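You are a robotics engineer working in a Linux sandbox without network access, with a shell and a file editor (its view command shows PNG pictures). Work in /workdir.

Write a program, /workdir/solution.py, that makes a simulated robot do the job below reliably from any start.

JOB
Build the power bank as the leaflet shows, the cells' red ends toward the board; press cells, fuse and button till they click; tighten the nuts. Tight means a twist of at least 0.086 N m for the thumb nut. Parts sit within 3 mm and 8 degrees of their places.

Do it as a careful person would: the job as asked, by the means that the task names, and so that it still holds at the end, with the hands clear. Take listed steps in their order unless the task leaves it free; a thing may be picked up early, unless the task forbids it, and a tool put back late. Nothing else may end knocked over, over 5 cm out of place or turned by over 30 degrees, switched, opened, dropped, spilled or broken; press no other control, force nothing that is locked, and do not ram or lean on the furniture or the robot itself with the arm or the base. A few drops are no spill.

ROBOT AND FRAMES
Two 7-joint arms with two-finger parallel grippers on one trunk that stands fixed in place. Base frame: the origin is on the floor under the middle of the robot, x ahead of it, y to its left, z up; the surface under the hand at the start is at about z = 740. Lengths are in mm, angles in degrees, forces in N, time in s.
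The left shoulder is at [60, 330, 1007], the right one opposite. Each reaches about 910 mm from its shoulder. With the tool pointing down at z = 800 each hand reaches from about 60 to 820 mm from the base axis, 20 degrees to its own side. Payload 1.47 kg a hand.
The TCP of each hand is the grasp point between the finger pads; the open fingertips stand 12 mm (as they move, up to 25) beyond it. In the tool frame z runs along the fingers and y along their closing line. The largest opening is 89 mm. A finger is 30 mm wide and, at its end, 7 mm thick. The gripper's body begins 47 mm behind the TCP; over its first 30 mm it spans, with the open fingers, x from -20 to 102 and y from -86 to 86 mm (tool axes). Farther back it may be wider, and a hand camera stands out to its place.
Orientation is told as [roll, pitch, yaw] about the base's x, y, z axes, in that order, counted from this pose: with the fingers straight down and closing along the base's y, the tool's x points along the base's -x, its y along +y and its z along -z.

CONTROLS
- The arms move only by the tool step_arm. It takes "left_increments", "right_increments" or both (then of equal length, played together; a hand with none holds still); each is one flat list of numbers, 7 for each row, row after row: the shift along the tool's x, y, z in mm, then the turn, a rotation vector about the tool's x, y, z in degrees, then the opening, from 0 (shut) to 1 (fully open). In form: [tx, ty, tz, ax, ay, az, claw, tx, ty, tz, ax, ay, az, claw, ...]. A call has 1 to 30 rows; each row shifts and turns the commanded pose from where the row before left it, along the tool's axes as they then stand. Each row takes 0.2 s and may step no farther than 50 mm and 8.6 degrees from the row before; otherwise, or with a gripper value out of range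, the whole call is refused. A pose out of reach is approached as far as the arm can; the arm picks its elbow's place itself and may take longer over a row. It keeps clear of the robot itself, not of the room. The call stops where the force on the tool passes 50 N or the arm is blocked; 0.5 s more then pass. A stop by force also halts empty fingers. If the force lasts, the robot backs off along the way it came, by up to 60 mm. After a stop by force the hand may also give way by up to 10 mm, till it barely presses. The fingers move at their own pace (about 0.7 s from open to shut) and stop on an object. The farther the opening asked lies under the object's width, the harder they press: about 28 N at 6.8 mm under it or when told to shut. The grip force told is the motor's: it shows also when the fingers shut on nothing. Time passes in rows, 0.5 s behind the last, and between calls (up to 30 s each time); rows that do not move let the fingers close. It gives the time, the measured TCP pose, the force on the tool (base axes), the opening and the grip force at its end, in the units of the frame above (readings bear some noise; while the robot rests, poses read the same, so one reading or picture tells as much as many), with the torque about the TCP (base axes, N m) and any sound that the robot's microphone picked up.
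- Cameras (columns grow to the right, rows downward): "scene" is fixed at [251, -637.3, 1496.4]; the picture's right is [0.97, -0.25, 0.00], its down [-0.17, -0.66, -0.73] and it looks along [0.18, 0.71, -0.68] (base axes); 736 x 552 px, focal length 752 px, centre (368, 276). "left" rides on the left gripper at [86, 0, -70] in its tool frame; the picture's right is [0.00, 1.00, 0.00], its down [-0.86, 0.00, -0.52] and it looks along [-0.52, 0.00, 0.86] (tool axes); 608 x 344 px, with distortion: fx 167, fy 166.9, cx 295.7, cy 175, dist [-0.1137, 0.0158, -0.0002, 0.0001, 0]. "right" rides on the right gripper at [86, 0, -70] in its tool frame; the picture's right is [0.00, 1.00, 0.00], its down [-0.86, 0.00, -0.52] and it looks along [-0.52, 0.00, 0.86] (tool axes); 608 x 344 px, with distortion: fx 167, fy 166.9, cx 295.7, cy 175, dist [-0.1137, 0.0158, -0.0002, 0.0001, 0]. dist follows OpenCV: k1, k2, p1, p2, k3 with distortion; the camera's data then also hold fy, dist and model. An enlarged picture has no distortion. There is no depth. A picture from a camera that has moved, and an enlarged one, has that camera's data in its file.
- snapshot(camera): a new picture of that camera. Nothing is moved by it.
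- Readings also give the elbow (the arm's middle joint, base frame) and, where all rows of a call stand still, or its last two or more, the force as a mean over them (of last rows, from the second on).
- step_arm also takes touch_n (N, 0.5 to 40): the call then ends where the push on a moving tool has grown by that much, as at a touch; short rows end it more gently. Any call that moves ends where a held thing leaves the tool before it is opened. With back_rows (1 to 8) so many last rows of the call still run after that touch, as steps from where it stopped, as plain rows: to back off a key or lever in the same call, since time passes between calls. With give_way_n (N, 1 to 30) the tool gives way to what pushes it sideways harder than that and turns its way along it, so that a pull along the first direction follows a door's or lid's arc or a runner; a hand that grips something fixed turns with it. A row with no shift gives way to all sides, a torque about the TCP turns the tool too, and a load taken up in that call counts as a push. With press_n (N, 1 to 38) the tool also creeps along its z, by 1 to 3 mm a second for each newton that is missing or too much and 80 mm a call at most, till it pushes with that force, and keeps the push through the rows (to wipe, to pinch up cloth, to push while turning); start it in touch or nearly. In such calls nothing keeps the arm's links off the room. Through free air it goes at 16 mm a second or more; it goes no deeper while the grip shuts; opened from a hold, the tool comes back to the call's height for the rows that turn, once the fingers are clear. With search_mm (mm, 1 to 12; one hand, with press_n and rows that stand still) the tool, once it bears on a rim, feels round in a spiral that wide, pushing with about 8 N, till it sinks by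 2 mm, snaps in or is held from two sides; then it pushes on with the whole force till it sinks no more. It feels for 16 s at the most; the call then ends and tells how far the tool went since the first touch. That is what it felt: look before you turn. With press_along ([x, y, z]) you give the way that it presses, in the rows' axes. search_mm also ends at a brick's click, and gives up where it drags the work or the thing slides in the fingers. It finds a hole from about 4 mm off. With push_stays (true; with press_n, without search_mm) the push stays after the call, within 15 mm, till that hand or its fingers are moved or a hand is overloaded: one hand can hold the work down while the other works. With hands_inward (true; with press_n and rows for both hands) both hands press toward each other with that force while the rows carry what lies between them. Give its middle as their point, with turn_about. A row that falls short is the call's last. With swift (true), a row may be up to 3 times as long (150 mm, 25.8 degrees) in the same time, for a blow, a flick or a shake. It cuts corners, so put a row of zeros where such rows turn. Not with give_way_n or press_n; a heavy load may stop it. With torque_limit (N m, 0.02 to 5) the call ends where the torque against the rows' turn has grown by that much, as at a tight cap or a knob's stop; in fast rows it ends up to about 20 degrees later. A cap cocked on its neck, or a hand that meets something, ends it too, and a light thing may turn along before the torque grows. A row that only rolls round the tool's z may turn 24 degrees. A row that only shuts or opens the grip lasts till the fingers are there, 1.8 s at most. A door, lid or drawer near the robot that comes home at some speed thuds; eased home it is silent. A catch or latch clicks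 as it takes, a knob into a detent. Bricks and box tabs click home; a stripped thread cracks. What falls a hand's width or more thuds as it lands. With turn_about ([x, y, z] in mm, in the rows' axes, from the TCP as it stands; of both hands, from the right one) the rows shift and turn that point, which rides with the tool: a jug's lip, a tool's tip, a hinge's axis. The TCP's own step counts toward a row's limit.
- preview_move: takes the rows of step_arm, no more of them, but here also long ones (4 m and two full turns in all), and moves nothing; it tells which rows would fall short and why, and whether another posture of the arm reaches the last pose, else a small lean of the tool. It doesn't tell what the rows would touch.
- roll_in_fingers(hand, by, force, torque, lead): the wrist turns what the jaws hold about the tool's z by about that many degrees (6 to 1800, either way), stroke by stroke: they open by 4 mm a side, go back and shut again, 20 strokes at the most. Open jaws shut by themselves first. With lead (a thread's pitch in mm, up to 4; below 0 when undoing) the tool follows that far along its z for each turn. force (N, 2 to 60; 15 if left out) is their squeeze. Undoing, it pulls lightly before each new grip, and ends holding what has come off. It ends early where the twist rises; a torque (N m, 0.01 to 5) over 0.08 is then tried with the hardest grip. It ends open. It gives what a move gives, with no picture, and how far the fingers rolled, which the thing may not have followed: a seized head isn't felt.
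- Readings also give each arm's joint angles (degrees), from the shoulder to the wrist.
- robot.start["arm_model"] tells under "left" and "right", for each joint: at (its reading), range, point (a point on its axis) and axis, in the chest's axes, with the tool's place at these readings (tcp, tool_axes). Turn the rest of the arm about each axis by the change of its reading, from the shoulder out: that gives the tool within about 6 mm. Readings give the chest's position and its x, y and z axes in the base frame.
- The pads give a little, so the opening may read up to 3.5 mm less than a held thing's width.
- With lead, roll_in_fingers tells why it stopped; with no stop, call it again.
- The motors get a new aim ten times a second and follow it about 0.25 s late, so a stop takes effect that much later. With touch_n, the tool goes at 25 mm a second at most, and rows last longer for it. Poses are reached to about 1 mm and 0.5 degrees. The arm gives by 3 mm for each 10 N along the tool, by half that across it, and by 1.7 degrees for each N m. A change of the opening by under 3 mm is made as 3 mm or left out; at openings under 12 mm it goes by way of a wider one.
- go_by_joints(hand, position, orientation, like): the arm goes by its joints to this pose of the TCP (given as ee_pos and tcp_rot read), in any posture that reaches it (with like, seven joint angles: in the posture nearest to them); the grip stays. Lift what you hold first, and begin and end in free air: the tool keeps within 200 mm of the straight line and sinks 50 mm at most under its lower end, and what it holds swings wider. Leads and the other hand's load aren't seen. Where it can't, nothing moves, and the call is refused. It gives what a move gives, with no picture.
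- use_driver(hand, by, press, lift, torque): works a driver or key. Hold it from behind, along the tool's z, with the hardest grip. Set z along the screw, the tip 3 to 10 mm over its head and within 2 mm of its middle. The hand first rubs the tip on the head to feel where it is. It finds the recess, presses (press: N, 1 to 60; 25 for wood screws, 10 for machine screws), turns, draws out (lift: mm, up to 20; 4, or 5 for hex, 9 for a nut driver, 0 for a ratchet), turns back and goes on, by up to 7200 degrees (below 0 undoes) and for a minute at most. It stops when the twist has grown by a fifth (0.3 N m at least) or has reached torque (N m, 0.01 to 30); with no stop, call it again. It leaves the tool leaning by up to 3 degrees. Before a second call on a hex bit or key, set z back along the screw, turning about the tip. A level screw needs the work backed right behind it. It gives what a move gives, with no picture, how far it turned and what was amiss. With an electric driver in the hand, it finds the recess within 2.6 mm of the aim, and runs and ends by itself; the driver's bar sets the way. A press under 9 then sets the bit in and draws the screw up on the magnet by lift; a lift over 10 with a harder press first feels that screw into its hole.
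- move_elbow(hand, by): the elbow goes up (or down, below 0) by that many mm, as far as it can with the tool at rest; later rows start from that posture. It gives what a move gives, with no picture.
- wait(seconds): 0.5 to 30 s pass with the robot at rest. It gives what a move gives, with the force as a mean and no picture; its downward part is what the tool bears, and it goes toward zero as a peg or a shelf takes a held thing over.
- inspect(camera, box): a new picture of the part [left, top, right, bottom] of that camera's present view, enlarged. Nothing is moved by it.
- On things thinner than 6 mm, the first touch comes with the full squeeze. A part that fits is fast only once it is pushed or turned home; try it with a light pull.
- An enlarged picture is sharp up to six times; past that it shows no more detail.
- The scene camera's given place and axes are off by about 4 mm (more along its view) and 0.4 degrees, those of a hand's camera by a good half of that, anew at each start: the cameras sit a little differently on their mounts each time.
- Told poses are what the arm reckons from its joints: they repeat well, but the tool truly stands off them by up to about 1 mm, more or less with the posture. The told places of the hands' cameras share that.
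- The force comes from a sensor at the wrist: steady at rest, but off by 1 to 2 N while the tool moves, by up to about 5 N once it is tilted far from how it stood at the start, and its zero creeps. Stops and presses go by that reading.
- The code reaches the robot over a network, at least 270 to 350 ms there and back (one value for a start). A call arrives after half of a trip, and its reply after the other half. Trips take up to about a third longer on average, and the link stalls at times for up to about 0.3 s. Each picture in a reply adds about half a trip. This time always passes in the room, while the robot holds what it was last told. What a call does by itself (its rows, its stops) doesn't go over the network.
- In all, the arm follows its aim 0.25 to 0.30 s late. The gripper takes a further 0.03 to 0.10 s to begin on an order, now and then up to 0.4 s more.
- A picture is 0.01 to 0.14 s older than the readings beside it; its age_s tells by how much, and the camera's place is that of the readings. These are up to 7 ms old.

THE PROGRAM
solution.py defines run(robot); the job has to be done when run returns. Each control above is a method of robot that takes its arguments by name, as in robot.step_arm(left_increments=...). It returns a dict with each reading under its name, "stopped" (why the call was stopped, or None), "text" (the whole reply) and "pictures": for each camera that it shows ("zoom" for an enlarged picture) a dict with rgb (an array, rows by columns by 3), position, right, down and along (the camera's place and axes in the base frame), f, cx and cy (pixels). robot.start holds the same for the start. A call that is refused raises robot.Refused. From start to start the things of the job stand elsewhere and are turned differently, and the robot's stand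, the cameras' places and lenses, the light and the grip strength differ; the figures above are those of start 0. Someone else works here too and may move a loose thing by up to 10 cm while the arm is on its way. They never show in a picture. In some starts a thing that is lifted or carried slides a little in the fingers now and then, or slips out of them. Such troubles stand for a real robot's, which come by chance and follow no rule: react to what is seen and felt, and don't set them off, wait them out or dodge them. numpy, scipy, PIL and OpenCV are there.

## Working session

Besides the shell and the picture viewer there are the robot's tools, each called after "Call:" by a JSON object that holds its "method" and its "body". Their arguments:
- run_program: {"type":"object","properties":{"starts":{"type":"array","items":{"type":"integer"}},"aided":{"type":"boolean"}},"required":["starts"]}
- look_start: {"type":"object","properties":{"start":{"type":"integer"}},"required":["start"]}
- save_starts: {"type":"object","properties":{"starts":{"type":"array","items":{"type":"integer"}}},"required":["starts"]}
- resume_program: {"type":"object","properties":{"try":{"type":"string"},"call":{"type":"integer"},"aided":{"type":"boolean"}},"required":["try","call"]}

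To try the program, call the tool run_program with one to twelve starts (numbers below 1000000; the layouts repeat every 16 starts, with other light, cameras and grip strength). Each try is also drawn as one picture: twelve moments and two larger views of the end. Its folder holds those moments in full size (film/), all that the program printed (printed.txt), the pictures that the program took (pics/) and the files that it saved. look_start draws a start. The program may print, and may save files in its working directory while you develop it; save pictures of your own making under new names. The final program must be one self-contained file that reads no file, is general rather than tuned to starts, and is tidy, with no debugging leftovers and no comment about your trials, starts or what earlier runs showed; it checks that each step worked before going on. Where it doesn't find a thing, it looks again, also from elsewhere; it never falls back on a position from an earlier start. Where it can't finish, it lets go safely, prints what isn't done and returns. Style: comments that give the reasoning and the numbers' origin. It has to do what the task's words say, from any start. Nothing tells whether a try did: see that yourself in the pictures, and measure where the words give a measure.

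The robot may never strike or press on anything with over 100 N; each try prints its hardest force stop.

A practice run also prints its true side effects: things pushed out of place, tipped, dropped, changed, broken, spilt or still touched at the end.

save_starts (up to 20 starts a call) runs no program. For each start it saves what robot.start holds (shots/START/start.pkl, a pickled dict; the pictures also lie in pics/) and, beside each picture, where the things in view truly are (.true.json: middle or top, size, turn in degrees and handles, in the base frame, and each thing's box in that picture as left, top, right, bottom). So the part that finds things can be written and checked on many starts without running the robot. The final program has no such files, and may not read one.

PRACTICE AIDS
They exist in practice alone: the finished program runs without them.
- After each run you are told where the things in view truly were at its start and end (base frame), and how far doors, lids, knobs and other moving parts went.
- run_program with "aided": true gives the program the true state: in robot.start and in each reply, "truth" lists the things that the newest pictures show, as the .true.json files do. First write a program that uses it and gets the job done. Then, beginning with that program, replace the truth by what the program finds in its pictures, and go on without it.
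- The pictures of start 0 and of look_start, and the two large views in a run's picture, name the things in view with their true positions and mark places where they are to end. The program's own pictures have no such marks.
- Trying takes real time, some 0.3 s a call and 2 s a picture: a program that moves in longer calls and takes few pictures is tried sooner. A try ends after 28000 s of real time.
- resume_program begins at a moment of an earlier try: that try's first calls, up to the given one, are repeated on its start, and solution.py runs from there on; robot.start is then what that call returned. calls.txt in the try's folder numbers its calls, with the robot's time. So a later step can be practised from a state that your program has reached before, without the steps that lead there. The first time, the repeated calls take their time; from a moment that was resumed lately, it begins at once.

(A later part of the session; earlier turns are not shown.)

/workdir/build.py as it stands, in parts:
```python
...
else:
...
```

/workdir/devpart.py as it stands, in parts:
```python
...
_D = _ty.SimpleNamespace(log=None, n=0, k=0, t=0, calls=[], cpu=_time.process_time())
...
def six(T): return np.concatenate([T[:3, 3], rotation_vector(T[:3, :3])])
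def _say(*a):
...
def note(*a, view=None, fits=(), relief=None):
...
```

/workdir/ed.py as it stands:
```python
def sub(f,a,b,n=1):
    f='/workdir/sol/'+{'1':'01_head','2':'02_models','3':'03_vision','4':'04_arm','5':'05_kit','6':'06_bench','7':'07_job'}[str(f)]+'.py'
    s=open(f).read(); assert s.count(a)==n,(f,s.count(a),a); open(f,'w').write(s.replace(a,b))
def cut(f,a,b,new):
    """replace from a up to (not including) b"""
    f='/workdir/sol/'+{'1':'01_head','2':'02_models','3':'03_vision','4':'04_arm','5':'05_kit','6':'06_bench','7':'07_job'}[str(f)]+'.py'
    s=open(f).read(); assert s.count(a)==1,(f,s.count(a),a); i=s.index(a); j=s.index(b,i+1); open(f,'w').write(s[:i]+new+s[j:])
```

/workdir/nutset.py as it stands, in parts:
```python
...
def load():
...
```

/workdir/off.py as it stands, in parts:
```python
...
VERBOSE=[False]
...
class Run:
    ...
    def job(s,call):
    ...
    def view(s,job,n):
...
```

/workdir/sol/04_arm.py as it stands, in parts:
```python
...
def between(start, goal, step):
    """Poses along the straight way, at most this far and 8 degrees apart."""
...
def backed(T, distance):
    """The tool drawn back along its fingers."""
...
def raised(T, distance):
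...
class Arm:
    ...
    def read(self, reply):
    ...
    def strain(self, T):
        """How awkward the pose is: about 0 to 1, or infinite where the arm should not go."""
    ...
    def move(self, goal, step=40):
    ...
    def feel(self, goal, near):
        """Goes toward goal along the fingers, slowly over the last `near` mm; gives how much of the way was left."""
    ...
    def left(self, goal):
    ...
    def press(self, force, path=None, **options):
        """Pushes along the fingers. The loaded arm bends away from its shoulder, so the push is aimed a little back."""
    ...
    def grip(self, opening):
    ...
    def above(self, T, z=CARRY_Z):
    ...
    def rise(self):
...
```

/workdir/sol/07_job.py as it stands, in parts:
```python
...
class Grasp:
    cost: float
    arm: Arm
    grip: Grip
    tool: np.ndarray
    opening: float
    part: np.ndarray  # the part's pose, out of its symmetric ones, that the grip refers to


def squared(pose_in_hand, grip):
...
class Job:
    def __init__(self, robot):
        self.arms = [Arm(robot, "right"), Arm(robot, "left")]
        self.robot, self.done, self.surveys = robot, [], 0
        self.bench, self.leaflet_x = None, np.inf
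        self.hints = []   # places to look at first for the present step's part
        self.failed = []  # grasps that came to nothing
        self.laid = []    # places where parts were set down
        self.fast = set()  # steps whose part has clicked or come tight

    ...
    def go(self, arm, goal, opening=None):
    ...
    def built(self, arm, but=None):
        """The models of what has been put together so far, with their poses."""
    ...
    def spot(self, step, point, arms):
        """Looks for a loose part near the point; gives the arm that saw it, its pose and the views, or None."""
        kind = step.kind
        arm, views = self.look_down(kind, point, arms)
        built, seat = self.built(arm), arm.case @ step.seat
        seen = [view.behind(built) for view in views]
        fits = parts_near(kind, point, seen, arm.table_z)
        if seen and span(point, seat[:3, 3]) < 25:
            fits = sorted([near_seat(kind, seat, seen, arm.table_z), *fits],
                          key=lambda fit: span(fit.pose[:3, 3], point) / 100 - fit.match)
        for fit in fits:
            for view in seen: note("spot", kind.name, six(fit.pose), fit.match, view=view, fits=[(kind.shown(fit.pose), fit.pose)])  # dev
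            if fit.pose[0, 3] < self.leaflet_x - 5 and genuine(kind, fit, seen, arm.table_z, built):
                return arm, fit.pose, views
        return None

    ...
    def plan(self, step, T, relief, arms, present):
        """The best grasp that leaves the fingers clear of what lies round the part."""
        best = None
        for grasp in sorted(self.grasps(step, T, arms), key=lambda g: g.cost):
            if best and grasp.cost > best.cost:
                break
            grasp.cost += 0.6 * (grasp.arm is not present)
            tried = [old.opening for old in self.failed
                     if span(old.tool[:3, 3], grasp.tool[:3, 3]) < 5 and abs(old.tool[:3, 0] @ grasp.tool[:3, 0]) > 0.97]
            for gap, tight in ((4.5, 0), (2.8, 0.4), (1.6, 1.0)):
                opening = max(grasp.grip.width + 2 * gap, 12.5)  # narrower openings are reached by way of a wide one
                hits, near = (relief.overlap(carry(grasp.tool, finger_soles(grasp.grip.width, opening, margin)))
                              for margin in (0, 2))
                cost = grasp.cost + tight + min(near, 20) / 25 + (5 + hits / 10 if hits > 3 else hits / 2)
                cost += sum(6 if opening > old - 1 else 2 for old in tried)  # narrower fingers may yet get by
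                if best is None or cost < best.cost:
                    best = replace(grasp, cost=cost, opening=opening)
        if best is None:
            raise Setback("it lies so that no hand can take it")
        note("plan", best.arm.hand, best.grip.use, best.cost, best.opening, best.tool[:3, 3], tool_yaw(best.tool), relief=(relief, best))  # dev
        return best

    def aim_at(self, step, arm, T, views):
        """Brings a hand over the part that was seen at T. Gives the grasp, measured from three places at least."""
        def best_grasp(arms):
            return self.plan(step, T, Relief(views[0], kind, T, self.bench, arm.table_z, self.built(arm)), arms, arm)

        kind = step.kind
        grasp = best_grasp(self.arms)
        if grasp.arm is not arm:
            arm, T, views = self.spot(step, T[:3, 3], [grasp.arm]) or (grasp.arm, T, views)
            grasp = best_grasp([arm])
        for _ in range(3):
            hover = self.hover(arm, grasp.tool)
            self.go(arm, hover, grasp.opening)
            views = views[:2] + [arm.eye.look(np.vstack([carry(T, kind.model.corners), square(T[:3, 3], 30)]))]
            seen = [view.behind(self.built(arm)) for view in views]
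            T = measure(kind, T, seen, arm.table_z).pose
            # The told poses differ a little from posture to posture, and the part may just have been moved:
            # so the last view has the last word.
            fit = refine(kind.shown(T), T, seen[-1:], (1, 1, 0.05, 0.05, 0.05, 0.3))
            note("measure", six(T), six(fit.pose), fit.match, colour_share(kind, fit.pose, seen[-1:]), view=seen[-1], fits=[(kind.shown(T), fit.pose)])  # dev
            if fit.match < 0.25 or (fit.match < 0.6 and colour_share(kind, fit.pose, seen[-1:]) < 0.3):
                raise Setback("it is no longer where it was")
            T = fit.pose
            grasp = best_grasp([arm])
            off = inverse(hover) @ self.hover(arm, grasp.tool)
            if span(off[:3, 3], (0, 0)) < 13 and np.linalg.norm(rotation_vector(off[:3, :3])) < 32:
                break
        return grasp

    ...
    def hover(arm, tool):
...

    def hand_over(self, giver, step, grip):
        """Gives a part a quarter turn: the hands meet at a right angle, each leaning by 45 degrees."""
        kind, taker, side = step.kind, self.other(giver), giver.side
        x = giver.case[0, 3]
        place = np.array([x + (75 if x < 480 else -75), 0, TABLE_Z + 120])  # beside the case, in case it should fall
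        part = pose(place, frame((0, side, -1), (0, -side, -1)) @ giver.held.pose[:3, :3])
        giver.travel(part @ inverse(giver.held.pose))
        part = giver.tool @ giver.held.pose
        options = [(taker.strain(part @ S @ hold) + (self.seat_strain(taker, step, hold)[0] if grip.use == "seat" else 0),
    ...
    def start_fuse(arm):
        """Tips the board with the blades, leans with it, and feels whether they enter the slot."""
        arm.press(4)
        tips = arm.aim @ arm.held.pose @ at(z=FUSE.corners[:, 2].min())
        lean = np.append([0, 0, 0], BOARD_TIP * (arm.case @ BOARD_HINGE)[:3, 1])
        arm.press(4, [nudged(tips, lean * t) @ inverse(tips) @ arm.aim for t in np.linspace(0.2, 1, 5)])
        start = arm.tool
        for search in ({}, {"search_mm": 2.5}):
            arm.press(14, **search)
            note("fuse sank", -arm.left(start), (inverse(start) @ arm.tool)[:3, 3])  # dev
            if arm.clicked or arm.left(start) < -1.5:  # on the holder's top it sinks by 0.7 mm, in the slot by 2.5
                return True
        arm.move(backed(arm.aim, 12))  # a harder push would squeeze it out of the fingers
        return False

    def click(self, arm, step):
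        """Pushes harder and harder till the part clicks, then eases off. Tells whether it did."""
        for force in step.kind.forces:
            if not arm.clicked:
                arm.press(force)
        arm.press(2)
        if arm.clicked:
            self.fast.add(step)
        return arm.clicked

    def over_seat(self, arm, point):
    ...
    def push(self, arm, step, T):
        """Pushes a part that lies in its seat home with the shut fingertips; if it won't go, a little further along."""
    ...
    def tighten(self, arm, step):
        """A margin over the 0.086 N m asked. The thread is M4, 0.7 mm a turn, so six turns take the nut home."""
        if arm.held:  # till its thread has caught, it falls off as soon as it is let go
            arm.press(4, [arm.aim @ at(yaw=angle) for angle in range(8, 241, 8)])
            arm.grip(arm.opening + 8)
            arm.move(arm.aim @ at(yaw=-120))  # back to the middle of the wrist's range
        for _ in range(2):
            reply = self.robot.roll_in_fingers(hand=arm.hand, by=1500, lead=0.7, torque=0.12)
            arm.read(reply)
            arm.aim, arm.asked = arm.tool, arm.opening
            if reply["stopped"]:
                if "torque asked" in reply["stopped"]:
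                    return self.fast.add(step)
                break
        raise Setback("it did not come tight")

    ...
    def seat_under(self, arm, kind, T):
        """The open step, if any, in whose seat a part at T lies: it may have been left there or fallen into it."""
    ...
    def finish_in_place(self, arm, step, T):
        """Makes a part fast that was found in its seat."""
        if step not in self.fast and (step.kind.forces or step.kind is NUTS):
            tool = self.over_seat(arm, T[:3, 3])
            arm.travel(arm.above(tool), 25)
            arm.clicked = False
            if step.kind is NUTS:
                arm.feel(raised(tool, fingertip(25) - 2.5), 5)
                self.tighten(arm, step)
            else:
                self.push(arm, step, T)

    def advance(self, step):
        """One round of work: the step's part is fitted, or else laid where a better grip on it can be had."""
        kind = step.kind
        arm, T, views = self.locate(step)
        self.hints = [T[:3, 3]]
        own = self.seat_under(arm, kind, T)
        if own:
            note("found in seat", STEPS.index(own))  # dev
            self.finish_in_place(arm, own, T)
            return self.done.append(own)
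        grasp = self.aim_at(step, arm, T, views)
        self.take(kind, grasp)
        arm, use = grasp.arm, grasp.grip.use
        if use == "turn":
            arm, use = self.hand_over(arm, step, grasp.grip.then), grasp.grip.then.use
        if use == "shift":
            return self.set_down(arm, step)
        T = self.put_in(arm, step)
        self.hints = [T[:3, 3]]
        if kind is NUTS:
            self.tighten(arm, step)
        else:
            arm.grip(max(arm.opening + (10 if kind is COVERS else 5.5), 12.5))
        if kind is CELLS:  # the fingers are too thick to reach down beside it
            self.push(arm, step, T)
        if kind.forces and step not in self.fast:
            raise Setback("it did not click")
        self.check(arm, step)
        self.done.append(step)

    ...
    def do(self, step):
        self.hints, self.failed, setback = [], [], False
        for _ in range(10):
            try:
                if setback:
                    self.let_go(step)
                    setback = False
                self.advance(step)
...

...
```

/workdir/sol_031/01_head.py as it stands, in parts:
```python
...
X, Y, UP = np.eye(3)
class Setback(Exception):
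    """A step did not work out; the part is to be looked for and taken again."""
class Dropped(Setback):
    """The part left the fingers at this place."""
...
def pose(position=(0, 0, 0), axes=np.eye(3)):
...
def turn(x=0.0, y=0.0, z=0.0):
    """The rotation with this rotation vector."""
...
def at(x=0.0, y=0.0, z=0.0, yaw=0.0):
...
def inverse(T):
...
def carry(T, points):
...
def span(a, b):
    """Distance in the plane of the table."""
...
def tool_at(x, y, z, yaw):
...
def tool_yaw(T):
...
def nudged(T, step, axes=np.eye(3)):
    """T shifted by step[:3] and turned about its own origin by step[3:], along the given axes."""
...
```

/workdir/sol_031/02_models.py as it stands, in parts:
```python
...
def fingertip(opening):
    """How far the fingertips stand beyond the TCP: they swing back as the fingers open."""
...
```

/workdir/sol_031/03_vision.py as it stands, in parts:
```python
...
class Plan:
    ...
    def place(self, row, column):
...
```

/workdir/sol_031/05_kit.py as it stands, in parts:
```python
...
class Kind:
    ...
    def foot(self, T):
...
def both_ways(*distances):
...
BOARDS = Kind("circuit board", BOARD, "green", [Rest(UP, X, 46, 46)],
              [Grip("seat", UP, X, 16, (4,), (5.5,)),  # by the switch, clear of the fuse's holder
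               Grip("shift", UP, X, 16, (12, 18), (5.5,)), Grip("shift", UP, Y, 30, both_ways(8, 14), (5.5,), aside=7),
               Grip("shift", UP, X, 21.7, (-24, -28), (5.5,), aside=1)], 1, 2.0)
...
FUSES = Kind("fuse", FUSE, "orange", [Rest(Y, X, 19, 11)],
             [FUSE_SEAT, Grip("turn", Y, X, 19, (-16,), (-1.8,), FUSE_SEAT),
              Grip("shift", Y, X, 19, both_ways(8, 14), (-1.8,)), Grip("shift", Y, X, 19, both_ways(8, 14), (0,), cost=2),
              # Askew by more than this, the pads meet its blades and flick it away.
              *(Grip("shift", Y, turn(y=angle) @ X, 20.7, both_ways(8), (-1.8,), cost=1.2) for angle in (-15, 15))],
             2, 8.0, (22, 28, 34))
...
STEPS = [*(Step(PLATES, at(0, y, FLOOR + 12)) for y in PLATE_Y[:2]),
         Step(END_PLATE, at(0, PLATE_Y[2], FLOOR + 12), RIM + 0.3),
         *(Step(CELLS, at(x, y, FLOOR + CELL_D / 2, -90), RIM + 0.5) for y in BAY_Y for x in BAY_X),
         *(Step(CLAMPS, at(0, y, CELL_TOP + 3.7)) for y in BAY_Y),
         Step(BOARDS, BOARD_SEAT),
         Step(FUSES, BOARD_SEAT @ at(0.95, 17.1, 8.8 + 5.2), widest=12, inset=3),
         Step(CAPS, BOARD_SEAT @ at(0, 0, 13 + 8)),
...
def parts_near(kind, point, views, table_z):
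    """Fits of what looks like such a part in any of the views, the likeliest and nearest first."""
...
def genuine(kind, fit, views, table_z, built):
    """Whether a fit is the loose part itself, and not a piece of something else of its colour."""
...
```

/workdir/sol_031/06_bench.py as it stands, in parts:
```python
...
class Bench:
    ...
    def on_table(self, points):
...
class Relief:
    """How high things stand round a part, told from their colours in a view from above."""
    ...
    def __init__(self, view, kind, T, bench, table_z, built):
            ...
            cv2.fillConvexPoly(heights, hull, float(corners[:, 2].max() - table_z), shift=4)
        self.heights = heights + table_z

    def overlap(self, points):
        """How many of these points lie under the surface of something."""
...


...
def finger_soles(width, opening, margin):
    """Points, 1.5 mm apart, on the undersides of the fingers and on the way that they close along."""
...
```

View /workdir/pics/m1.png

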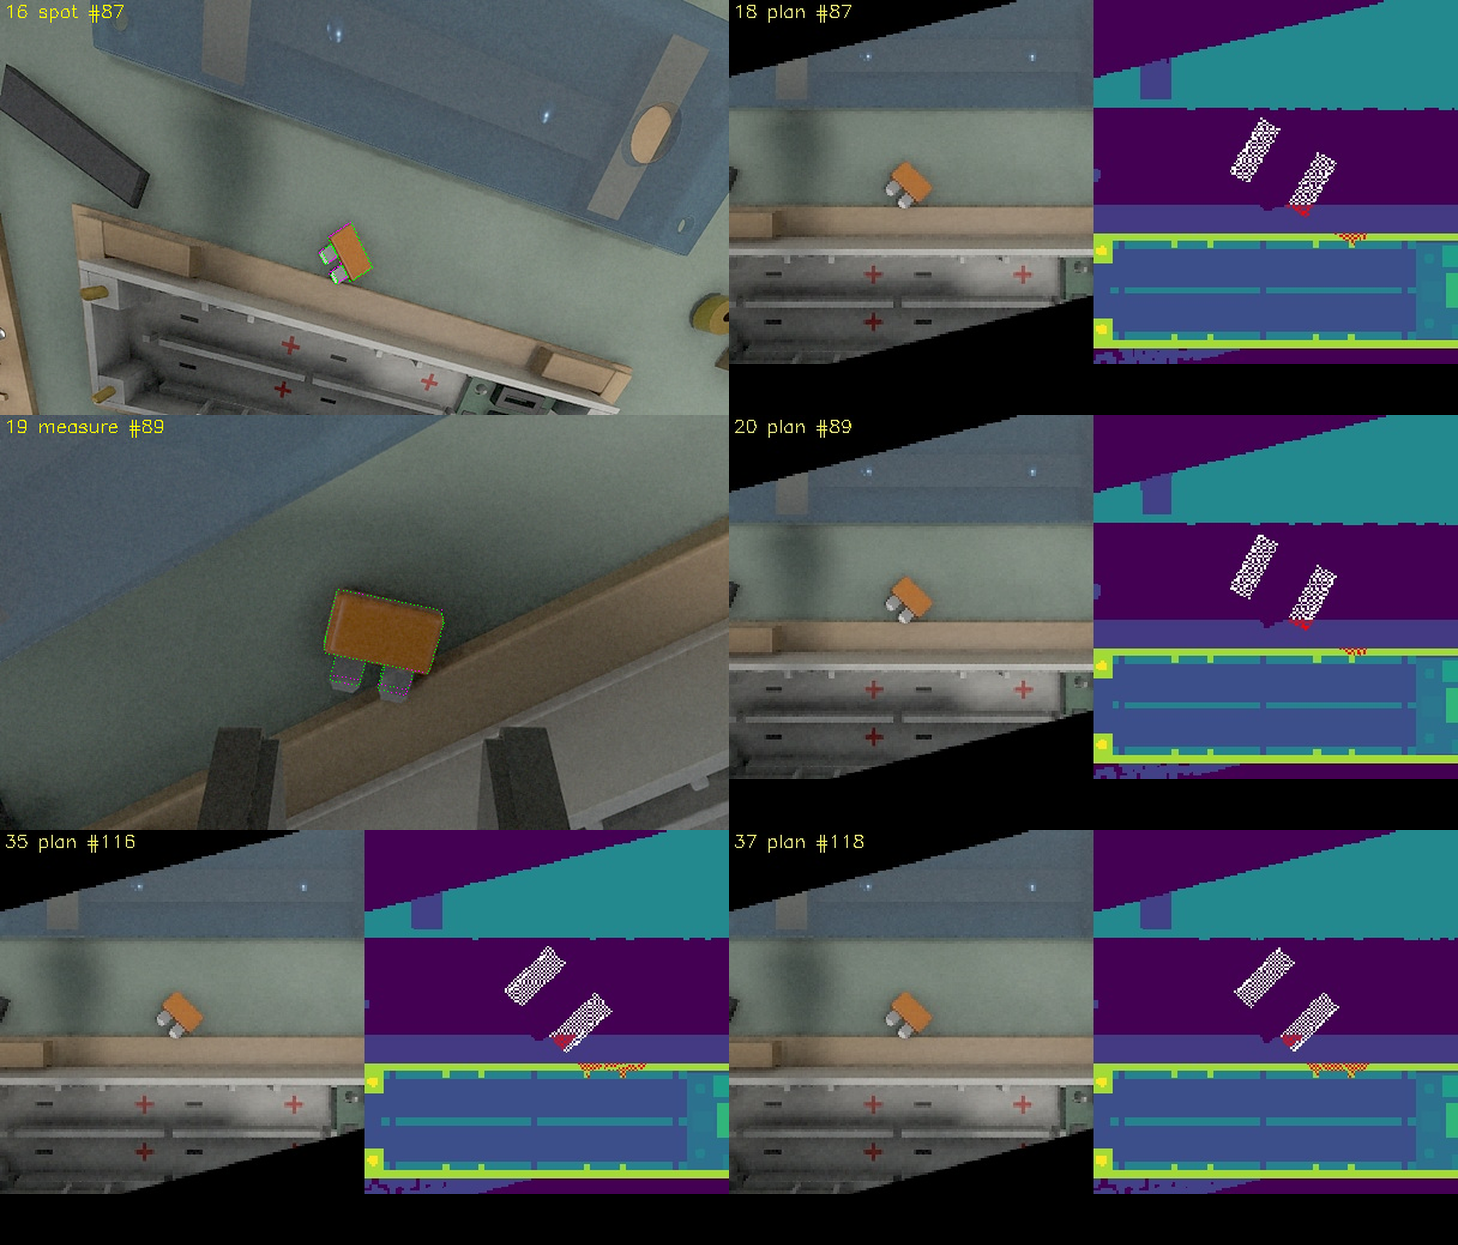

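View /workdir/pics/m.png

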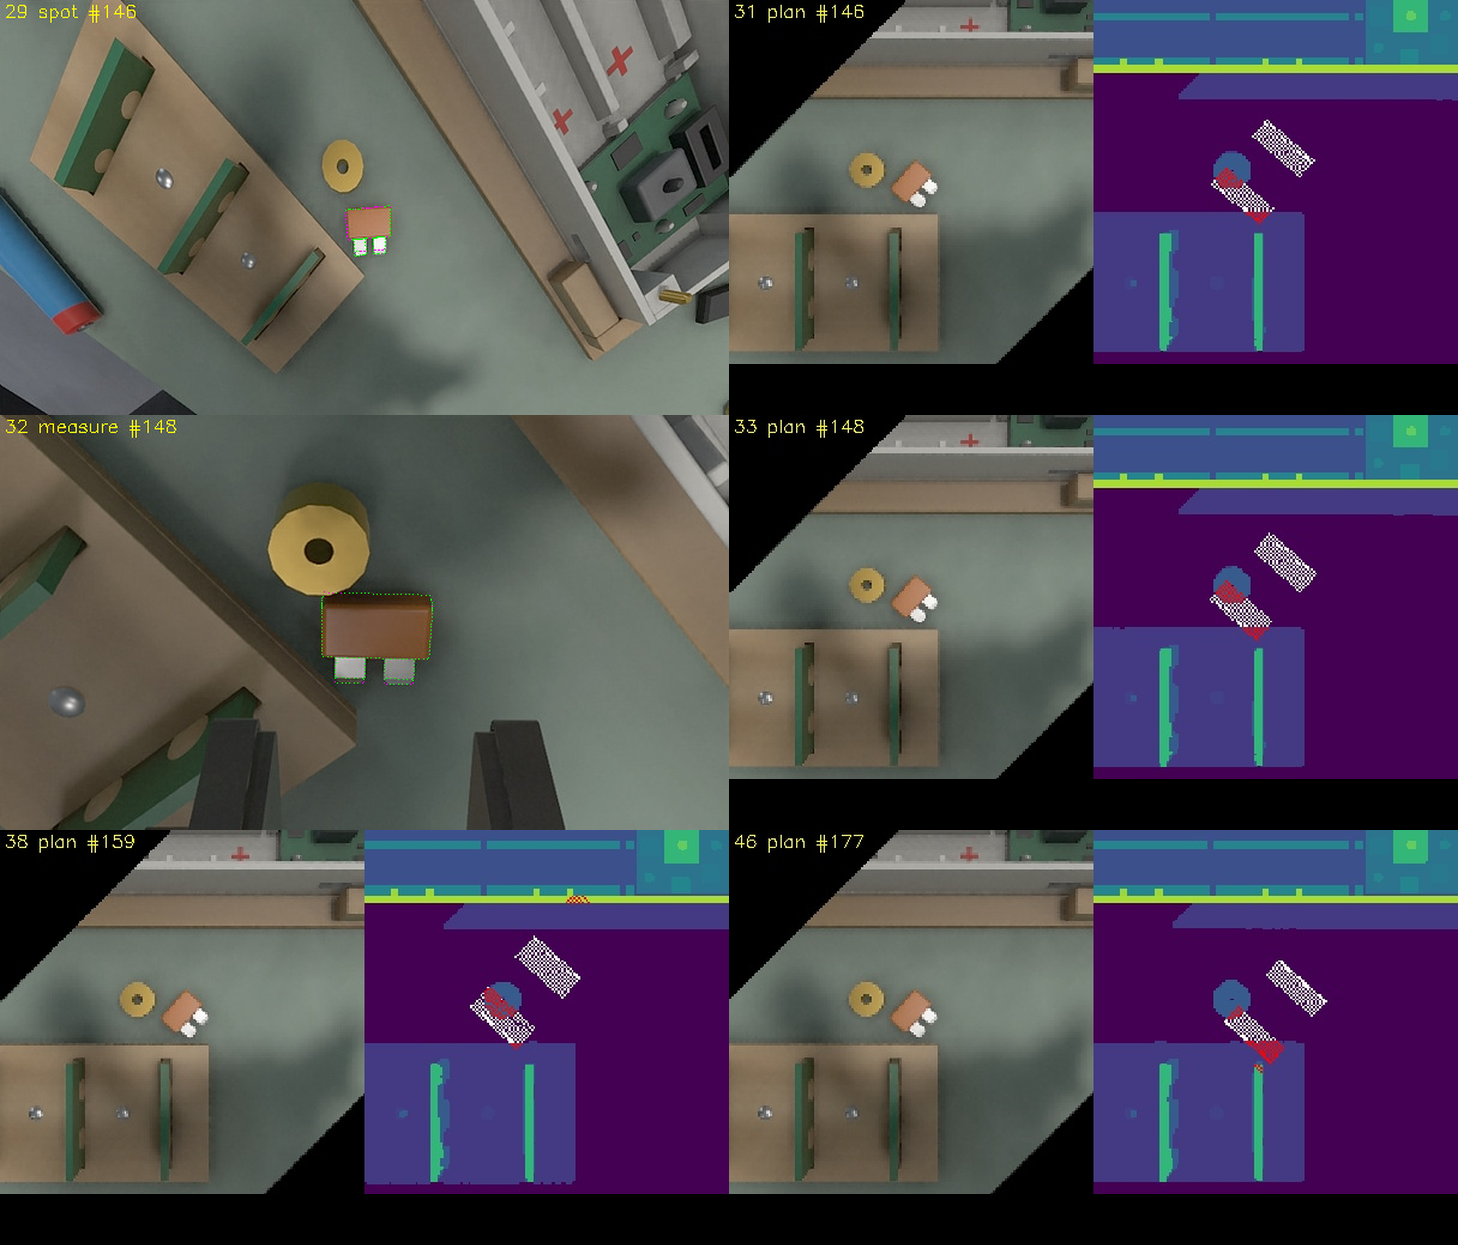

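```bash
cd /workdir; for d in runs/029* runs/030* runs/031*; do awk -v d=$d '/==== step/{f=($4=="fuse")} f&&/@ check/{print d,$0}' $d/log.txt; done | cut -c1-120; cat t31.py; grep -n "FUSE\b\|^BOARD" -A4 sol/02_models.py | head -50; for s in 13 29; do python3 - <<E
import json,glob
for f in glob.glob('shots/$s/pics/*scene*.true.json')+glob.glob('shots/$s/*scene*.true.json'):
    print([t for t in json.load(open(f)) if 'fuse' in str(t)] if isinstance(json.load(open(f)),list) else str(json.load(open(f)))[:300])
E
done
```

```text
runs/029_start32   @ check [-0.7  -0.43 -0.07 -0.03  0.47 -0.28] 0.88 0.67 [d119]
runs/029_start36   @ check [ 0.05 -1.17  0.12 -1.44 -0.5  -1.17] 0.81 0.8 [d148]
runs/029_start37   @ check [-0.08  0.36  0.13 -0.45 -0.59 -0.84] 0.77 0.77 [d096]
runs/030_start29   @ check [-0.35 -0.56  0.38  0.04 -0.47 -1.48] 0.89 0.76 [d051]
runs/030_start32   @ check [-0.75 -0.45  0.26 -0.03 -0.23 -1.57] 0.89 0.72 [d020]
runs/030_start33   @ check [-0.2  -0.16  0.41  0.04 -0.08  0.17] 0.92 0.68 [d023]
runs/030_start34   @ check [-0.63 -0.65  0.42  0.   -0.23 -1.91] 0.89 0.74 [d023]
runs/030_start36   @ check [ 0.02 -0.41  0.1  -0.01  0.26 -0.22] 0.9 0.71 [d020]
runs/030_start37   @ check [ 0.15 -0.58  0.13  0.02 -0.02 -0.34] 0.93 0.72 [d020]
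runs/030_start39   @ check [ 0.08 -0.78  0.37  0.03 -0.06 -0.13] 0.91 0.75 [d020]
runs/031_start27   @ check [-0.52 -0.81  0.31  0.    0.2  -0.02] 0.89 0.77 [d024]
runs/031_start31   @ check [-0.47 -0.63  0.28  0.01  0.01 -0.45] 0.89 0.71 [d034]
runs/031_start32   @ check [-0.89 -0.39  0.14  0.    0.34 -0.04] 0.88 0.73 [d034]
runs/031_start33   @ check [ 0.57 -1.17  0.12  0.02 -0.22 -0.08] 0.87 0.75 [d021]
runs/031_start36   @ check [-0.49 -0.59  0.65  0.07  0.19 -0.23] 0.77 0.66 [d043]
runs/031_start38   @ check [-0.45 -0.8   0.21  0.02  0.29  0.31] 0.91 0.74 [d023]
runs/031_start42   @ check [-0.02 -0.46  0.12 -0.02  0.1   0.3 ] 0.84 0.71 [d023]
from off import *
ims=[]
for run in [f'31:{s}' for s in (27,28,29,31,32,33,36,37,38,39,42)]:
    r=Run(run)
    for i,l in enumerate(r.log):
        if l.startswith('  @ in hand'):
            v=np.array(re.findall(r'\[([^]]*)\]',l)[1].split(),float); held=pose(v[:3],turn(*v[3:])); n0=int(re.match(r'#(\d+)',r.log[i-1])[1]); hl=l
        if l.startswith('  @ sight'):
            v=np.array(re.findall(r'\[([^]]*)\]',l)[0].split(),float); board=pose(v[:3],turn(*v[3:])); sl=l
        if not l.startswith('  @ pic touch'): continue
        n=int(re.match(r'#(\d+)',r.log[i-1])[1]); job=r.job(n); v=r.view(job,n); v0=r.view(job,n0); arm=job.arms[r.hands[n]=='left']
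        F=v.tool@held
        f=refine(FUSE,F,[v],(0.3,2,0.5,1,1,1),F,v.tool[:3,:3]); f0=refine(FUSE,v0.tool@held,[v0],(0.3,2,0.5,1,1,1),v0.tool@held,v0.tool[:3,:3])
        hinge=arm.case@BOARD_HINGE; vb=v.behind([(FUSE,f.pose),(CASE,arm.case)])
        best=None
        for a in (0,3,6,9,12):
            B=hinge@pose(axes=turn(y=a))@inverse(hinge)@board
            B,s=search(BOARD,around(B,(1.5,1.5,0,0,0,1),(.5,.5,1,1,1,1)),[vb],0.6)
            b=refine(BOARD,B,[vb],(1,1,0.3,1.5,1.5,1))
            if best is None or b.match>best.match: best=b
        c0=find_case(arm.case,v0.behind([(FUSE,f0.pose),(BOARD,board)])); c1=find_case(arm.case,v.behind([(FUSE,f.pose),(BOARD,best.pose)]))
        print(run,r.hands[n][0],'held y %.2f hover free %.2f touch free %.2f'%(held[1,3],(inverse(v0.tool)@f0.pose)[1,3],(inverse(v.tool)@f.pose)[1,3]),'held rot',np.round(rotation_vector(held[:3,:3]),1),
              '| board y sight %.2f touch %.2f tilt %.0f'%(board[1,3],best.pose[1,3],np.degrees(np.arccos(best.pose[2,2]))),'| case y %.2f %.2f'%(c0.pose[1,3],c1.pose[1,3]),'| tips y %.2f slot y %.2f'%(carry(F,(0,0,-11.9))[1],carry(board,(0.95,17.1,8.8))[1]))
        if run in('31:28','31:29'): ims+=[draw(v0.behind([(FUSE,f0.pose),(CASE,arm.case)]),[(BOARD,board)],run),draw(v0,[(FUSE,v0.tool@held)],run)]
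        break
cv2.imwrite('pics/m.png',cv2.resize(np.vstack([np.hstack(ims[i:i+2]) for i in range(0,4,2)])[...,::-1],None,fx=1.4,fy=1.4))
94:BOARD_Y, BOARD_Z = -74.5, 14.3
95-PLATE_Y = (-45.7, 24.2, 94.05)
96-BAY_X, BAY_Y = (-11.1, 11.1), (-10.75, 59.1)
97-STUDS = ((-19.5, -104.05), (19.5, 104.05), (19.5, -104.05), (-19.5, 104.05))  # crosswise, as nuts are tightened
98-
--
131:BOARD = Model([  # its frame is at the middle of the card
132-    box((-22.5, 22.5), (-23.4, 23.4), (-1, 1), "green"),
133-    box((-8, 8), (-8, 8), (1, 13), rounding=1.6),                    # the switch
134-    rod(0, 0, 3.9, (13, 17.2), rounding=(0, 0.8)),                   # its stem
135-    box((-9.85, 11.85), (12.2, 21.95), (1, 8.8)),                    # the fuse's holder
--
143:FUSE = Model([box((-9.5, 9.5), (-2.6, 2.6), (-5.5, 5.5), "orange", 1.1),  # its frame is at the middle of the body
144-              *(Prism(BLADE, *about(x, 5.2), axes=LYING_X) for x in (-4.4, 4.4))], 0.7)
145-COVER = Model([box((-112, 112), (-28, 28), (-2.5, 2.5), "clear"), rod(-BOARD_Y, 0, 16, (2.5, 2.5))], 2.0)
146-NUT = Model([rod(0, 0, 15.8, (-3.7, 5.5), "brass"), rod(0, 0, 10, (-5.5, -3.7)), rod(0, 0, 4.65, (5.5, 5.5))], 0.7)
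147-
{'time_s': 0.0, 'things': [{'name': 'contact plate', 'centre': [428.0, 35.0, 755.0], 'size': [3.0, 49.0, 24.0], 'yaw': -90.0, 'tilt': 0, 'foot_top_z': [743.0, 767.0], 'box': [283, 292, 318, 305]}, {'name': 'contact plate', 'centre': [428.0, -5.0, 755.0], 'size': [3.0, 49.0, 24.0], 'yaw': -90.0, 'til
```

```bash
cd /workdir; cat > e2.py <<'E'
from ed import *
sub(5,"at(0.95, 17.1, 8.8 + 5.2)","at(0.8, 16.8, 8.8 + 5.2)")
cut(7,'''        start = arm.tool
        for search in''','''    def click(''','''        start = arm.tool
        arm.press(14)
        note("fuse sank", -arm.left(start), (inverse(start) @ arm.tool)[:3, 3])  # dev
        if arm.clicked or arm.left(start) < -1.2:  # on the holder's top it sinks by 0.6 mm at most, in the slot by 1.7
            return True
        arm.move(backed(arm.aim, 12))  # a harder push would squeeze it out of the fingers
        return False

''')
sub(7,'''        if kind.forces and step not in self.fast:
            raise Setback("it did not click")
''','''        if kind.forces and not arm.clicked:  # a part that was held askew may click as it is let go
            raise Setback("it did not click")
        self.fast.add(step)
''')
sub(7,'''        arm.press(2)
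        if arm.clicked:
            self.fast.add(step)
        return arm.clicked
''','''        arm.press(2)
        return arm.clicked
''')
sub(7,'''                if "torque asked" in reply["stopped"]:
                    return self.fast.add(step)
''','''                if "torque asked" in reply["stopped"]:
                    return
''')
sub(7,'''                self.push(arm, step, T)

    def advance''','''                self.push(arm, step, T)
            self.fast.add(step)

    def advance''')
sub(7,"        self.fast = set()  # steps whose part has clicked or come tight","        self.fast = set()  # steps whose part needs no more pushing or turning")
sub(7,'''            if fit.pose[0, 3] < self.leaflet_x - 5 and genuine(kind, fit, seen, arm.table_z, built):
''','''            around_it = built[:1] if kind is FUSES and self.seat_under(arm, kind, fit.pose) else built  # its holder is solid here
            if fit.pose[0, 3] < self.leaflet_x - 5 and genuine(kind, fit, seen, arm.table_z, around_it):
''')
E
python3 e2.py; grep -n "def contains" -B2 -A10 sol/02_models.py; sed -n 128,146p sol/02_models.py; grep -n "def fingertip" -A12 sol/02_models.py
```

```text
73-                yield low[j], high[j], normals[i], normals[j], count > 8, min(prism.rounding) * (count <= 8)
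74-
75:    def contains(self, points):
76-        return (np.maximum.reduceat(points @ self.planes.T - self.offsets, self.first_plane, 1) < 0).any(1)
77-
78-    def hides(self, points, eye):
79-        """Which points lie behind or within a solid, seen from the eye (both in the model's frame)."""
80-        depth = points @ self.planes.T - self.offsets + 0.1  # the margin keeps a solid from hiding its own edges
81-        rate = (eye - points) @ self.planes.T
82-        cross = -depth / np.where(np.abs(rate) < 1e-9, 1e-9, rate)
83-        enter = np.maximum.reduceat(np.where(rate <= -1e-9, cross, 0), self.first_plane, 1)
84-        leave = np.minimum.reduceat(np.where(rate > -1e-9, cross, 1), self.first_plane, 1)
85-        return (np.maximum(enter, 0) < leave).any(1)
CELL = Model([rod(0, 0, CELL_D, (-32.3, 24), "blue", LYING_X),  # a small nub at the red end makes up the 65 mm
              rod(0, 0, CELL_D, (24, 31), "red", LYING_X)])
CLAMP = Model([box((-24.5, 24.5), (-7, 7), (-2.3, 2.3), "black"), box((-23.7, 23.7), (-6.2, 6.2), (-3.7, 3.7))])
BOARD = Model([  # its frame is at the middle of the card
    box((-22.5, 22.5), (-23.4, 23.4), (-1, 1), "green"),
    box((-8, 8), (-8, 8), (1, 13), rounding=1.6),                    # the switch
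    rod(0, 0, 3.9, (13, 17.2), rounding=(0, 0.8)),                   # its stem
    box((-9.85, 11.85), (12.2, 21.95), (1, 8.8)),                    # the fuse's holder
    box(about(0.95, 15), about(17.1, 3.0), (8.8, 8.8)),              # its slot
    box(about(-0.8, 8.1), (-23.35, -16.5), (1, 4.1), rounding=1),    # the socket
    *(box(about(x, a), about(y, b), (1, 2))                          # the chips
      for x, y, a, b in ((14, -14.5, 8, 8.7), (-15.5, -0.5, 8.8, 8.9), (15.6, 11.5, 5.7, 6.9))),
    *(rod(x, y, 5, (1, 1)) for x, y in ((16.5, 0), (-16.5, 16), (-16.5, -16)))])
CAP = Model([rod(0, 0, 13, (-8, 8), "red", rounding=(0, 1.26))], 0.7)
BLADE = np.array([(5.5, -1), (10.3, -1), (11.9, -0.4), (11.9, 0.4), (10.3, 1), (5.5, 1)])  # from the side, tapered
FUSE = Model([box((-9.5, 9.5), (-2.6, 2.6), (-5.5, 5.5), "orange", 1.1),  # its frame is at the middle of the body
              *(Prism(BLADE, *about(x, 5.2), axes=LYING_X) for x in (-4.4, 4.4))], 0.7)
COVER = Model([box((-112, 112), (-28, 28), (-2.5, 2.5), "clear"), rod(-BOARD_Y, 0, 16, (2.5, 2.5))], 2.0)
NUT = Model([rod(0, 0, 15.8, (-3.7, 5.5), "brass"), rod(0, 0, 10, (-5.5, -3.7)), rod(0, 0, 4.65, (5.5, 5.5))], 0.7)
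149:def fingertip(opening):
150-    """How far the fingertips stand beyond the TCP: they swing back as the fingers open."""
151-    return float(np.interp(opening, [0, 13, 26, 44, 56, 67, 89], [24.5, 25.2, 25.3, 23.7, 22.0, 19.5, 12.4]))
152-
153-
154-def fingers(opening):
155-    """The fingers in the tool's frame, a little oversize, as things that hide others."""
156-    tip, inner = fingertip(opening), opening / 2
157-    prisms = []
158-    for side in (-1, 1):
159-        prisms += [box((-16, 16), (side * inner, side * (inner + 9)), (tip - 20, tip + 0.5)),
160-                   box((-17, 17), (side * inner, side * (inner + 16)), (tip - 45, tip - 17)),
161-                   box((-17, 17), (side * inner, side * (inner + 40)), (-60, tip - 38))]
```

```bash
cd /workdir; cat > e3.py <<'E'
from ed import *
sub(7,'''    part: np.ndarray  # the part's pose, out of its symmetric ones, that the grip refers to
''','''    part: np.ndarray  # the part's pose, out of its symmetric ones, that the grip refers to
    blocked: bool = False  # a finger is likely to land on something
''')
sub(7,"best = replace(grasp, cost=cost, opening=opening)","best = replace(grasp, cost=cost, opening=opening, blocked=hits > 3 or bool(tried))")
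sub(7,'''    def aim_at(self, step, arm, T, views):
        """Brings a hand over the part that was seen at T. Gives the grasp, measured from three places at least."""
        def best_grasp(arms):
            return self.plan(step, T, Relief(views[0], kind, T, self.bench, arm.table_z, self.built(arm)), arms, arm)

        kind = step.kind
        grasp = best_grasp(self.arms)
''','''    def relief(self, arm, kind, T, views):
        return Relief(views[0], kind, T, self.bench, arm.table_z, self.built(arm))

    def aim_at(self, step, arm, T, views):
        """Brings a hand over the part that was seen at T. Gives the grasp, measured from three places at least."""
        def best_grasp(arms):
            return self.plan(step, T, self.relief(arm, kind, T, views), arms, arm)

        kind = step.kind
        grasp = best_grasp(self.arms)
''')
sub(7,'''    def hand_over(self, giver''','''    def drag(self, arm, kind, T, relief):
        """Where there is no room for both fingers, their shut tips press on the part and draw it into the open.
        Tells whether there was a way."""
        def free(points, way):
            return relief.overlap(np.vstack([points + t * way for t in np.linspace(0.15, 1, 8)])) <= 3

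        body, middle = carry(T, kind.model.points[::4]), T[:3, 3]
        top = np.array([*middle[:2], body[:, 2].max() + fingertip(0)])
        tools = sorted((tool_at(*top, yaw) @ at(x) for yaw in range(0, 360, 15) for x in (0, -6, 6, -11, 11)),
                       key=lambda tool: self.strain(arm, tool) + span(tool[:3, 3], top) / 10)
        ways = [distance * turn(z=heading) @ X for heading in range(0, 360, 15) for distance in (15, 30, 45)]
        for way in sorted(ways, key=lambda way: np.linalg.norm(way) / 10 - relief.room(middle + way)):
            if relief.room(middle + way) < relief.room(middle) + 4 or not free(body + UP, way):
                continue
            for tool in tools:
                soles, end = carry(tool, finger_soles(0, 0, 1)), at(*way) @ tool
                if self.strain(arm, tool) + self.strain(arm, end) < np.inf and free(soles, 0 * way) and free(soles, way):
                    note("drag", way, tool[:3, 3], tool_yaw(tool))  # dev
                    self.go(arm, self.hover(arm, tool), 0)
                    arm.feel(raised(tool, -3), 9)
                    arm.press(6)
                    arm.press(6, between(arm.aim, at(*way) @ arm.aim, 4))
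                    arm.rise()
                    self.hints = [middle + way]
                    return True
        return False

    def hand_over(self, giver''')
sub(7,'''        grasp = self.aim_at(step, arm, T, views)
''','''        self.fast.discard(step)
        grasp = self.aim_at(step, arm, T, views)
        if grasp.blocked and self.drags < 3 and kind.foot(T) < arm.table_z + 3:
            self.drags += 1
            if self.drag(grasp.arm, kind, grasp.part, self.relief(arm, kind, T, views)):
                return
''')
sub(7,"self.hints, self.failed, setback = [], [], False","self.hints, self.failed, self.drags, setback = [], [], 0, False")
sub(7,"        self.failed = []  # grasps that came to nothing\n","        self.failed = []  # grasps on it that came to nothing\n        self.drags = 0    # how often it was dragged\n")
sub(6,'''    def overlap(self, points):''','''    def room(self, point):
        """How far the nearest thing is from this place."""
        return float(self.plan.read(self.distances, point[None])[0])

    def overlap(self, points):''')
sub(6,'''        self.heights = heights + table_z
''','''        self.heights = heights + table_z
        self.distances = cv2.distanceTransform(((heights < 1) & bench.on_table(places)).astype(np.uint8), cv2.DIST_L2, 3)
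''')
E
python3 e3.py; cat t29.py | head -30; grep -n "mount" off.py devpart.py
```

```text
from off import *
def tilt(T): return np.degrees(np.arccos(-T[2,2])), np.degrees(np.arcsin(T[2,1]))
for run,looks,pt in [('30:38',(80,82),(736,-58)),('30:42',(90,92),(705,-182))]:
    r=Run(run); job=r.job(looks[0]); job.done=[]; views=[r.view(job,n) for n in looks]; arm=job.arms[r.hands[looks[0]]=='left']
    fit=next(parts_near(FUSES,np.array([*pt,740.]),views,arm.table_z)); T=fit.pose
    t=time.time()
    g=job.plan(STEPS[10],T,Relief(views[0],FUSES,T,job.bench,arm.table_z,job.built(arm)),job.arms,arm)
    print(run,fit.match,g.arm.hand,g.grip.use,g.grip.width,'cost %.2f'%g.cost,g.tool[:3,3],'yaw %.0f roll %.0f'%(tool_yaw(g.tool),g.arm.roll(g.tool)),np.round(tilt(g.tool),1),'%.1fs'%(time.time()-t))
    for g in sorted(job.grasps(STEPS[10],T,job.arms),key=lambda g:g.cost)[:6]:
        print('    ',g.arm.hand,g.grip.use,g.grip.width,'cost %.2f'%g.cost,g.tool[:3,3],'yaw %.0f roll %.0f'%(tool_yaw(g.tool),g.arm.roll(g.tool)),np.round(tilt(g.tool),1))
    for p in [pt,(pt[0]+15,pt[1]+20),(pt[0]+25,0)]:
        row=[]
        for yaw in range(0,180,15):
            P=pose((*p,742.6),FUSES.rests[0].axes(yaw))
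            gs=sorted(job.grasps(STEPS[10],P,job.arms),key=lambda g:g.cost)
            row.append('none' if not gs else '%s%s%.1f(%.0f,%.0f)'%(gs[0].grip.use[0],'k' if gs[0].grip.width>20 else '',gs[0].cost,*np.abs(tilt(gs[0].tool))))
        print(p,*row)
off.py:31:            a.eye.mount,a.eye.correction,a.eye.table_colour=d['mount'],d['correction'],d['table_colour']
off.py:43:        return View(p,eye,camera_pose(p)@inverse(eye.mount),w)
devpart.py:64:        dict(aim=a.aim, asked=a.asked, case=a.case, table_z=a.table_z, parked=a.parked, mount=a.eye.mount, correction=a.eye.correction,
devpart.py:78:        s.arm, s.lens, s.mount, s.correction, s.table_colour = arm, _states[0]['arms'][i]['lens'], d['mount'], d['correction'], d['table_colour']
```

```bash
cd /workdir; cat > e4.py <<'E'
from ed import *
sub(7,"self.drags < 3 and kind.foot(T) < arm.table_z + 3:","self.drags < 3 and carry(T, kind.model.corners)[:, 2].max() < arm.table_z + 10:")
sub(7,'''        """Where there is no room for both fingers, their shut tips press on the part and draw it into the open.''','''        """Where a flat part leaves no room for both fingers, their shut tips press on it and draw it into the open.''')
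s=open('devpart.py').read()
s=s.replace("mount=a.eye.mount,","mount=a.eye.mount, pairs=a.eye.pairs, offset=a.offset,")
s=s.replace("d['correction'], d['table_colour']\n    Eye","d['correction'], d['table_colour']\n        s.pairs, arm.offset = d['pairs'], d['offset']\n    Eye")
open('devpart.py','w').write(s)
E
python3 e4.py; cat > x33.py <<'E'
_take = Job.take
def _t(self, kind, grasp):
    _take(self, kind, grasp)
    seen = _D.__dict__.setdefault('dropped', set())
    if kind.name in seen or kind is BOARDS: return
    seen.add(kind.name); arm = grasp.arm
    rng = np.random.default_rng(int(abs(arm.robot.start['left_ee_pos'][1]) * 10) + len(seen))
    for _ in range(200):
        side = rng.choice([-1, 1]); place = carry(arm.case, (side * (54 if kind is FUSES else 60), rng.uniform(-70, 70), 0))
        T = at(*place[:2], arm.aim[2, 3], rng.uniform(0, 360)) @ pose(axes=arm.aim[:3, :3])
        T = at(*(place - carry(T, arm.held.pose[:3, 3]))[:2]) @ T
        if self.strain(arm, T) < 1: break
    self.go(arm, arm.above(T)); arm.move(raised(arm.aim, -14)); arm.grip(45); _say('INJECTED DROP', kind.name, place)
    raise Dropped(place)
Job.take = _t
E
python3 build.py dev only=0,9,10 extra=x33.py tmax=1000 sb=9; cat > t35.py <<'E'
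from off import *
class A: pass
for run,looks,pt in [('31:29',(85,87),(610,-25)),('31:34',(144,146),(425,-2))]:
    r=Run(run); job=r.job(looks[0]); job.done=[]; views=[r.view(job,n) for n in looks]; arm=job.arms[r.hands[looks[0]]=='left']
    T=next(parts_near(FUSES,np.array([*pt,740.]),views,arm.table_z)).pose
    VERBOSE[0]=True
    job.go=lambda *a:None
    for k in('feel','press','rise'): setattr(arm,k,lambda *a:None)
    t=time.time(); rel=job.relief(arm,FUSES,T,views); print(job.drag(arm,FUSES,T,rel),time.time()-t,rel.room(T[:3,3]),rel.room(job.hints[0]))
    T2=pose([*job.hints[0]],T[:3,:3]); g=job.plan(STEPS[10],T2,rel,job.arms,arm); print(g.blocked)
    VERBOSE[0]=False
E
python3 t35.py 2>&1 | cut -c1-200
```

```text
  @ drag [12.99  7.5   0.  ] [610.75 -25.23 771.46] -150.0
True 0.05796027183532715 12.414999961853027 22.920000076293945
  @ plan right shift 13.757024443610298 26.299999999999997 [623.74 -17.73 767.82] 149.67877240184671
True
  @ drag [ -0. -45.   0.] [423.53  -7.43 770.05] -105.00000000000001
True 0.07577037811279297 13.243599891662598 36.23381042480469
  @ plan left turn 0.8193728652182286 28.0 [414.7 -58.8 766.4] 49.53973975283147
False
```

```bash
cd /workdir; cat > e5.py <<'E'
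from ed import *
cut(7,"    def drag(self","    def hand_over(self",'''    def drag(self, arm, step, T, relief):
        """Where a flat part leaves no room for both fingers, their shut tips press on it and draw it to a place
        and a turn at which it can be gripped. Tells whether there was a way."""
        def free(points, path):
            return relief.overlap(np.vstack([carry(P, points) for P in path])) <= 3

        body, middle = step.kind.model.points[::4], T[:3, 3]
        ways = [distance * turn(z=heading) @ X for heading in range(0, 360, 20) for distance in (15, 30, 45)]
        ways = [way for way in sorted(ways, key=lambda way: -relief.room(middle + way))
                if free(body, between(raised(T, 1), at(*way + UP) @ T, 3))]
        ends = [(nudged(T, np.array([*way, 0, 0, twist])), twist) for way in ways[:4] for twist in both_ways(25, 50)]
        top = np.array([*middle[:2], carry(T, body)[:, 2].max() + fingertip(0)])
        tools = sorted((tool_at(*top, yaw) @ at(x) for yaw in range(0, 360, 15) for x in both_ways(6, 11)),
                       key=lambda tool: self.strain(arm, tool) + span(tool[:3, 3], top) / 10)
        for end, _ in sorted(ends, key=lambda e: self.plan(step, e[0], relief, self.arms, arm).cost + abs(e[1]) / 25):
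            for tool in tools:
                path = [tool] + between(tool, end @ inverse(T) @ tool, 4)
                if self.strain(arm, tool) + self.strain(arm, path[-1]) < np.inf and free(finger_soles(0, 0, 1), path):
                    note("drag", six(T), six(end), tool[:3, 3], tool_yaw(tool))  # dev
                    self.go(arm, self.hover(arm, tool), 0)
                    arm.feel(raised(tool, -3), 9)
                    arm.press(6)
                    arm.press(6, [arm.aim @ inverse(tool) @ P for P in path])
                    arm.rise()
                    self.hints = [end[:3, 3]]
                    return True
        return False

''')
sub(7,"self.drag(grasp.arm, kind, grasp.part,","self.drag(grasp.arm, step, grasp.part,")
E
python3 e5.py; sed -i 's/job.drag(arm,FUSES,/job.drag(arm,STEPS[10],/' t35.py; python3 t35.py 2>&1 | cut -c1-200 | awk '/plan/{printf "%s%.1f ",$4,$5;next}{print}'; python3 build.py dev only=0,9,10 extra=x33.py tmax=1000 sb=9
```

```text
shift13.6 shift4.7 shift4.2 turn20.1 shift20.7 shift13.8 shift5.1 shift4.2 turn19.0 turn21.4 shift15.0 shift5.4 shift4.2 turn17.7 shift25.1 shift14.9 shift5.4 shift4.2 turn18.0 shift25.7   @ drag [610.75 -25.23 744.36  84.99  34.92  34.93] [622.24 -15.59 744.36  77.71  54.09  54.1 ] [610.75 -25.23 771.46] -150.0
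True 2.4699642658233643 12.414999961853027 22.442501068115234
shift13.6 True
turn0.8 turn8.3 turn12.3 turn0.9 turn0.6 turn0.8 turn0.7 turn0.5 turn0.9 turn0.6 turn0.8 turn1.9 turn12.3 turn1.5 shift4.0 turn1.5 turn12.7 turn12.5 turn1.4 shift4.0   @ drag [425.09  -1.63 742.95  38.25 103.8  103.79] [417.27 -45.95 742.95  38.25 103.8  103.79] [423.53  -7.43 770.05] -105.00000000000001
True 1.4053337574005127 13.243599891662598 32.34051513671875
turn0.8 False
```

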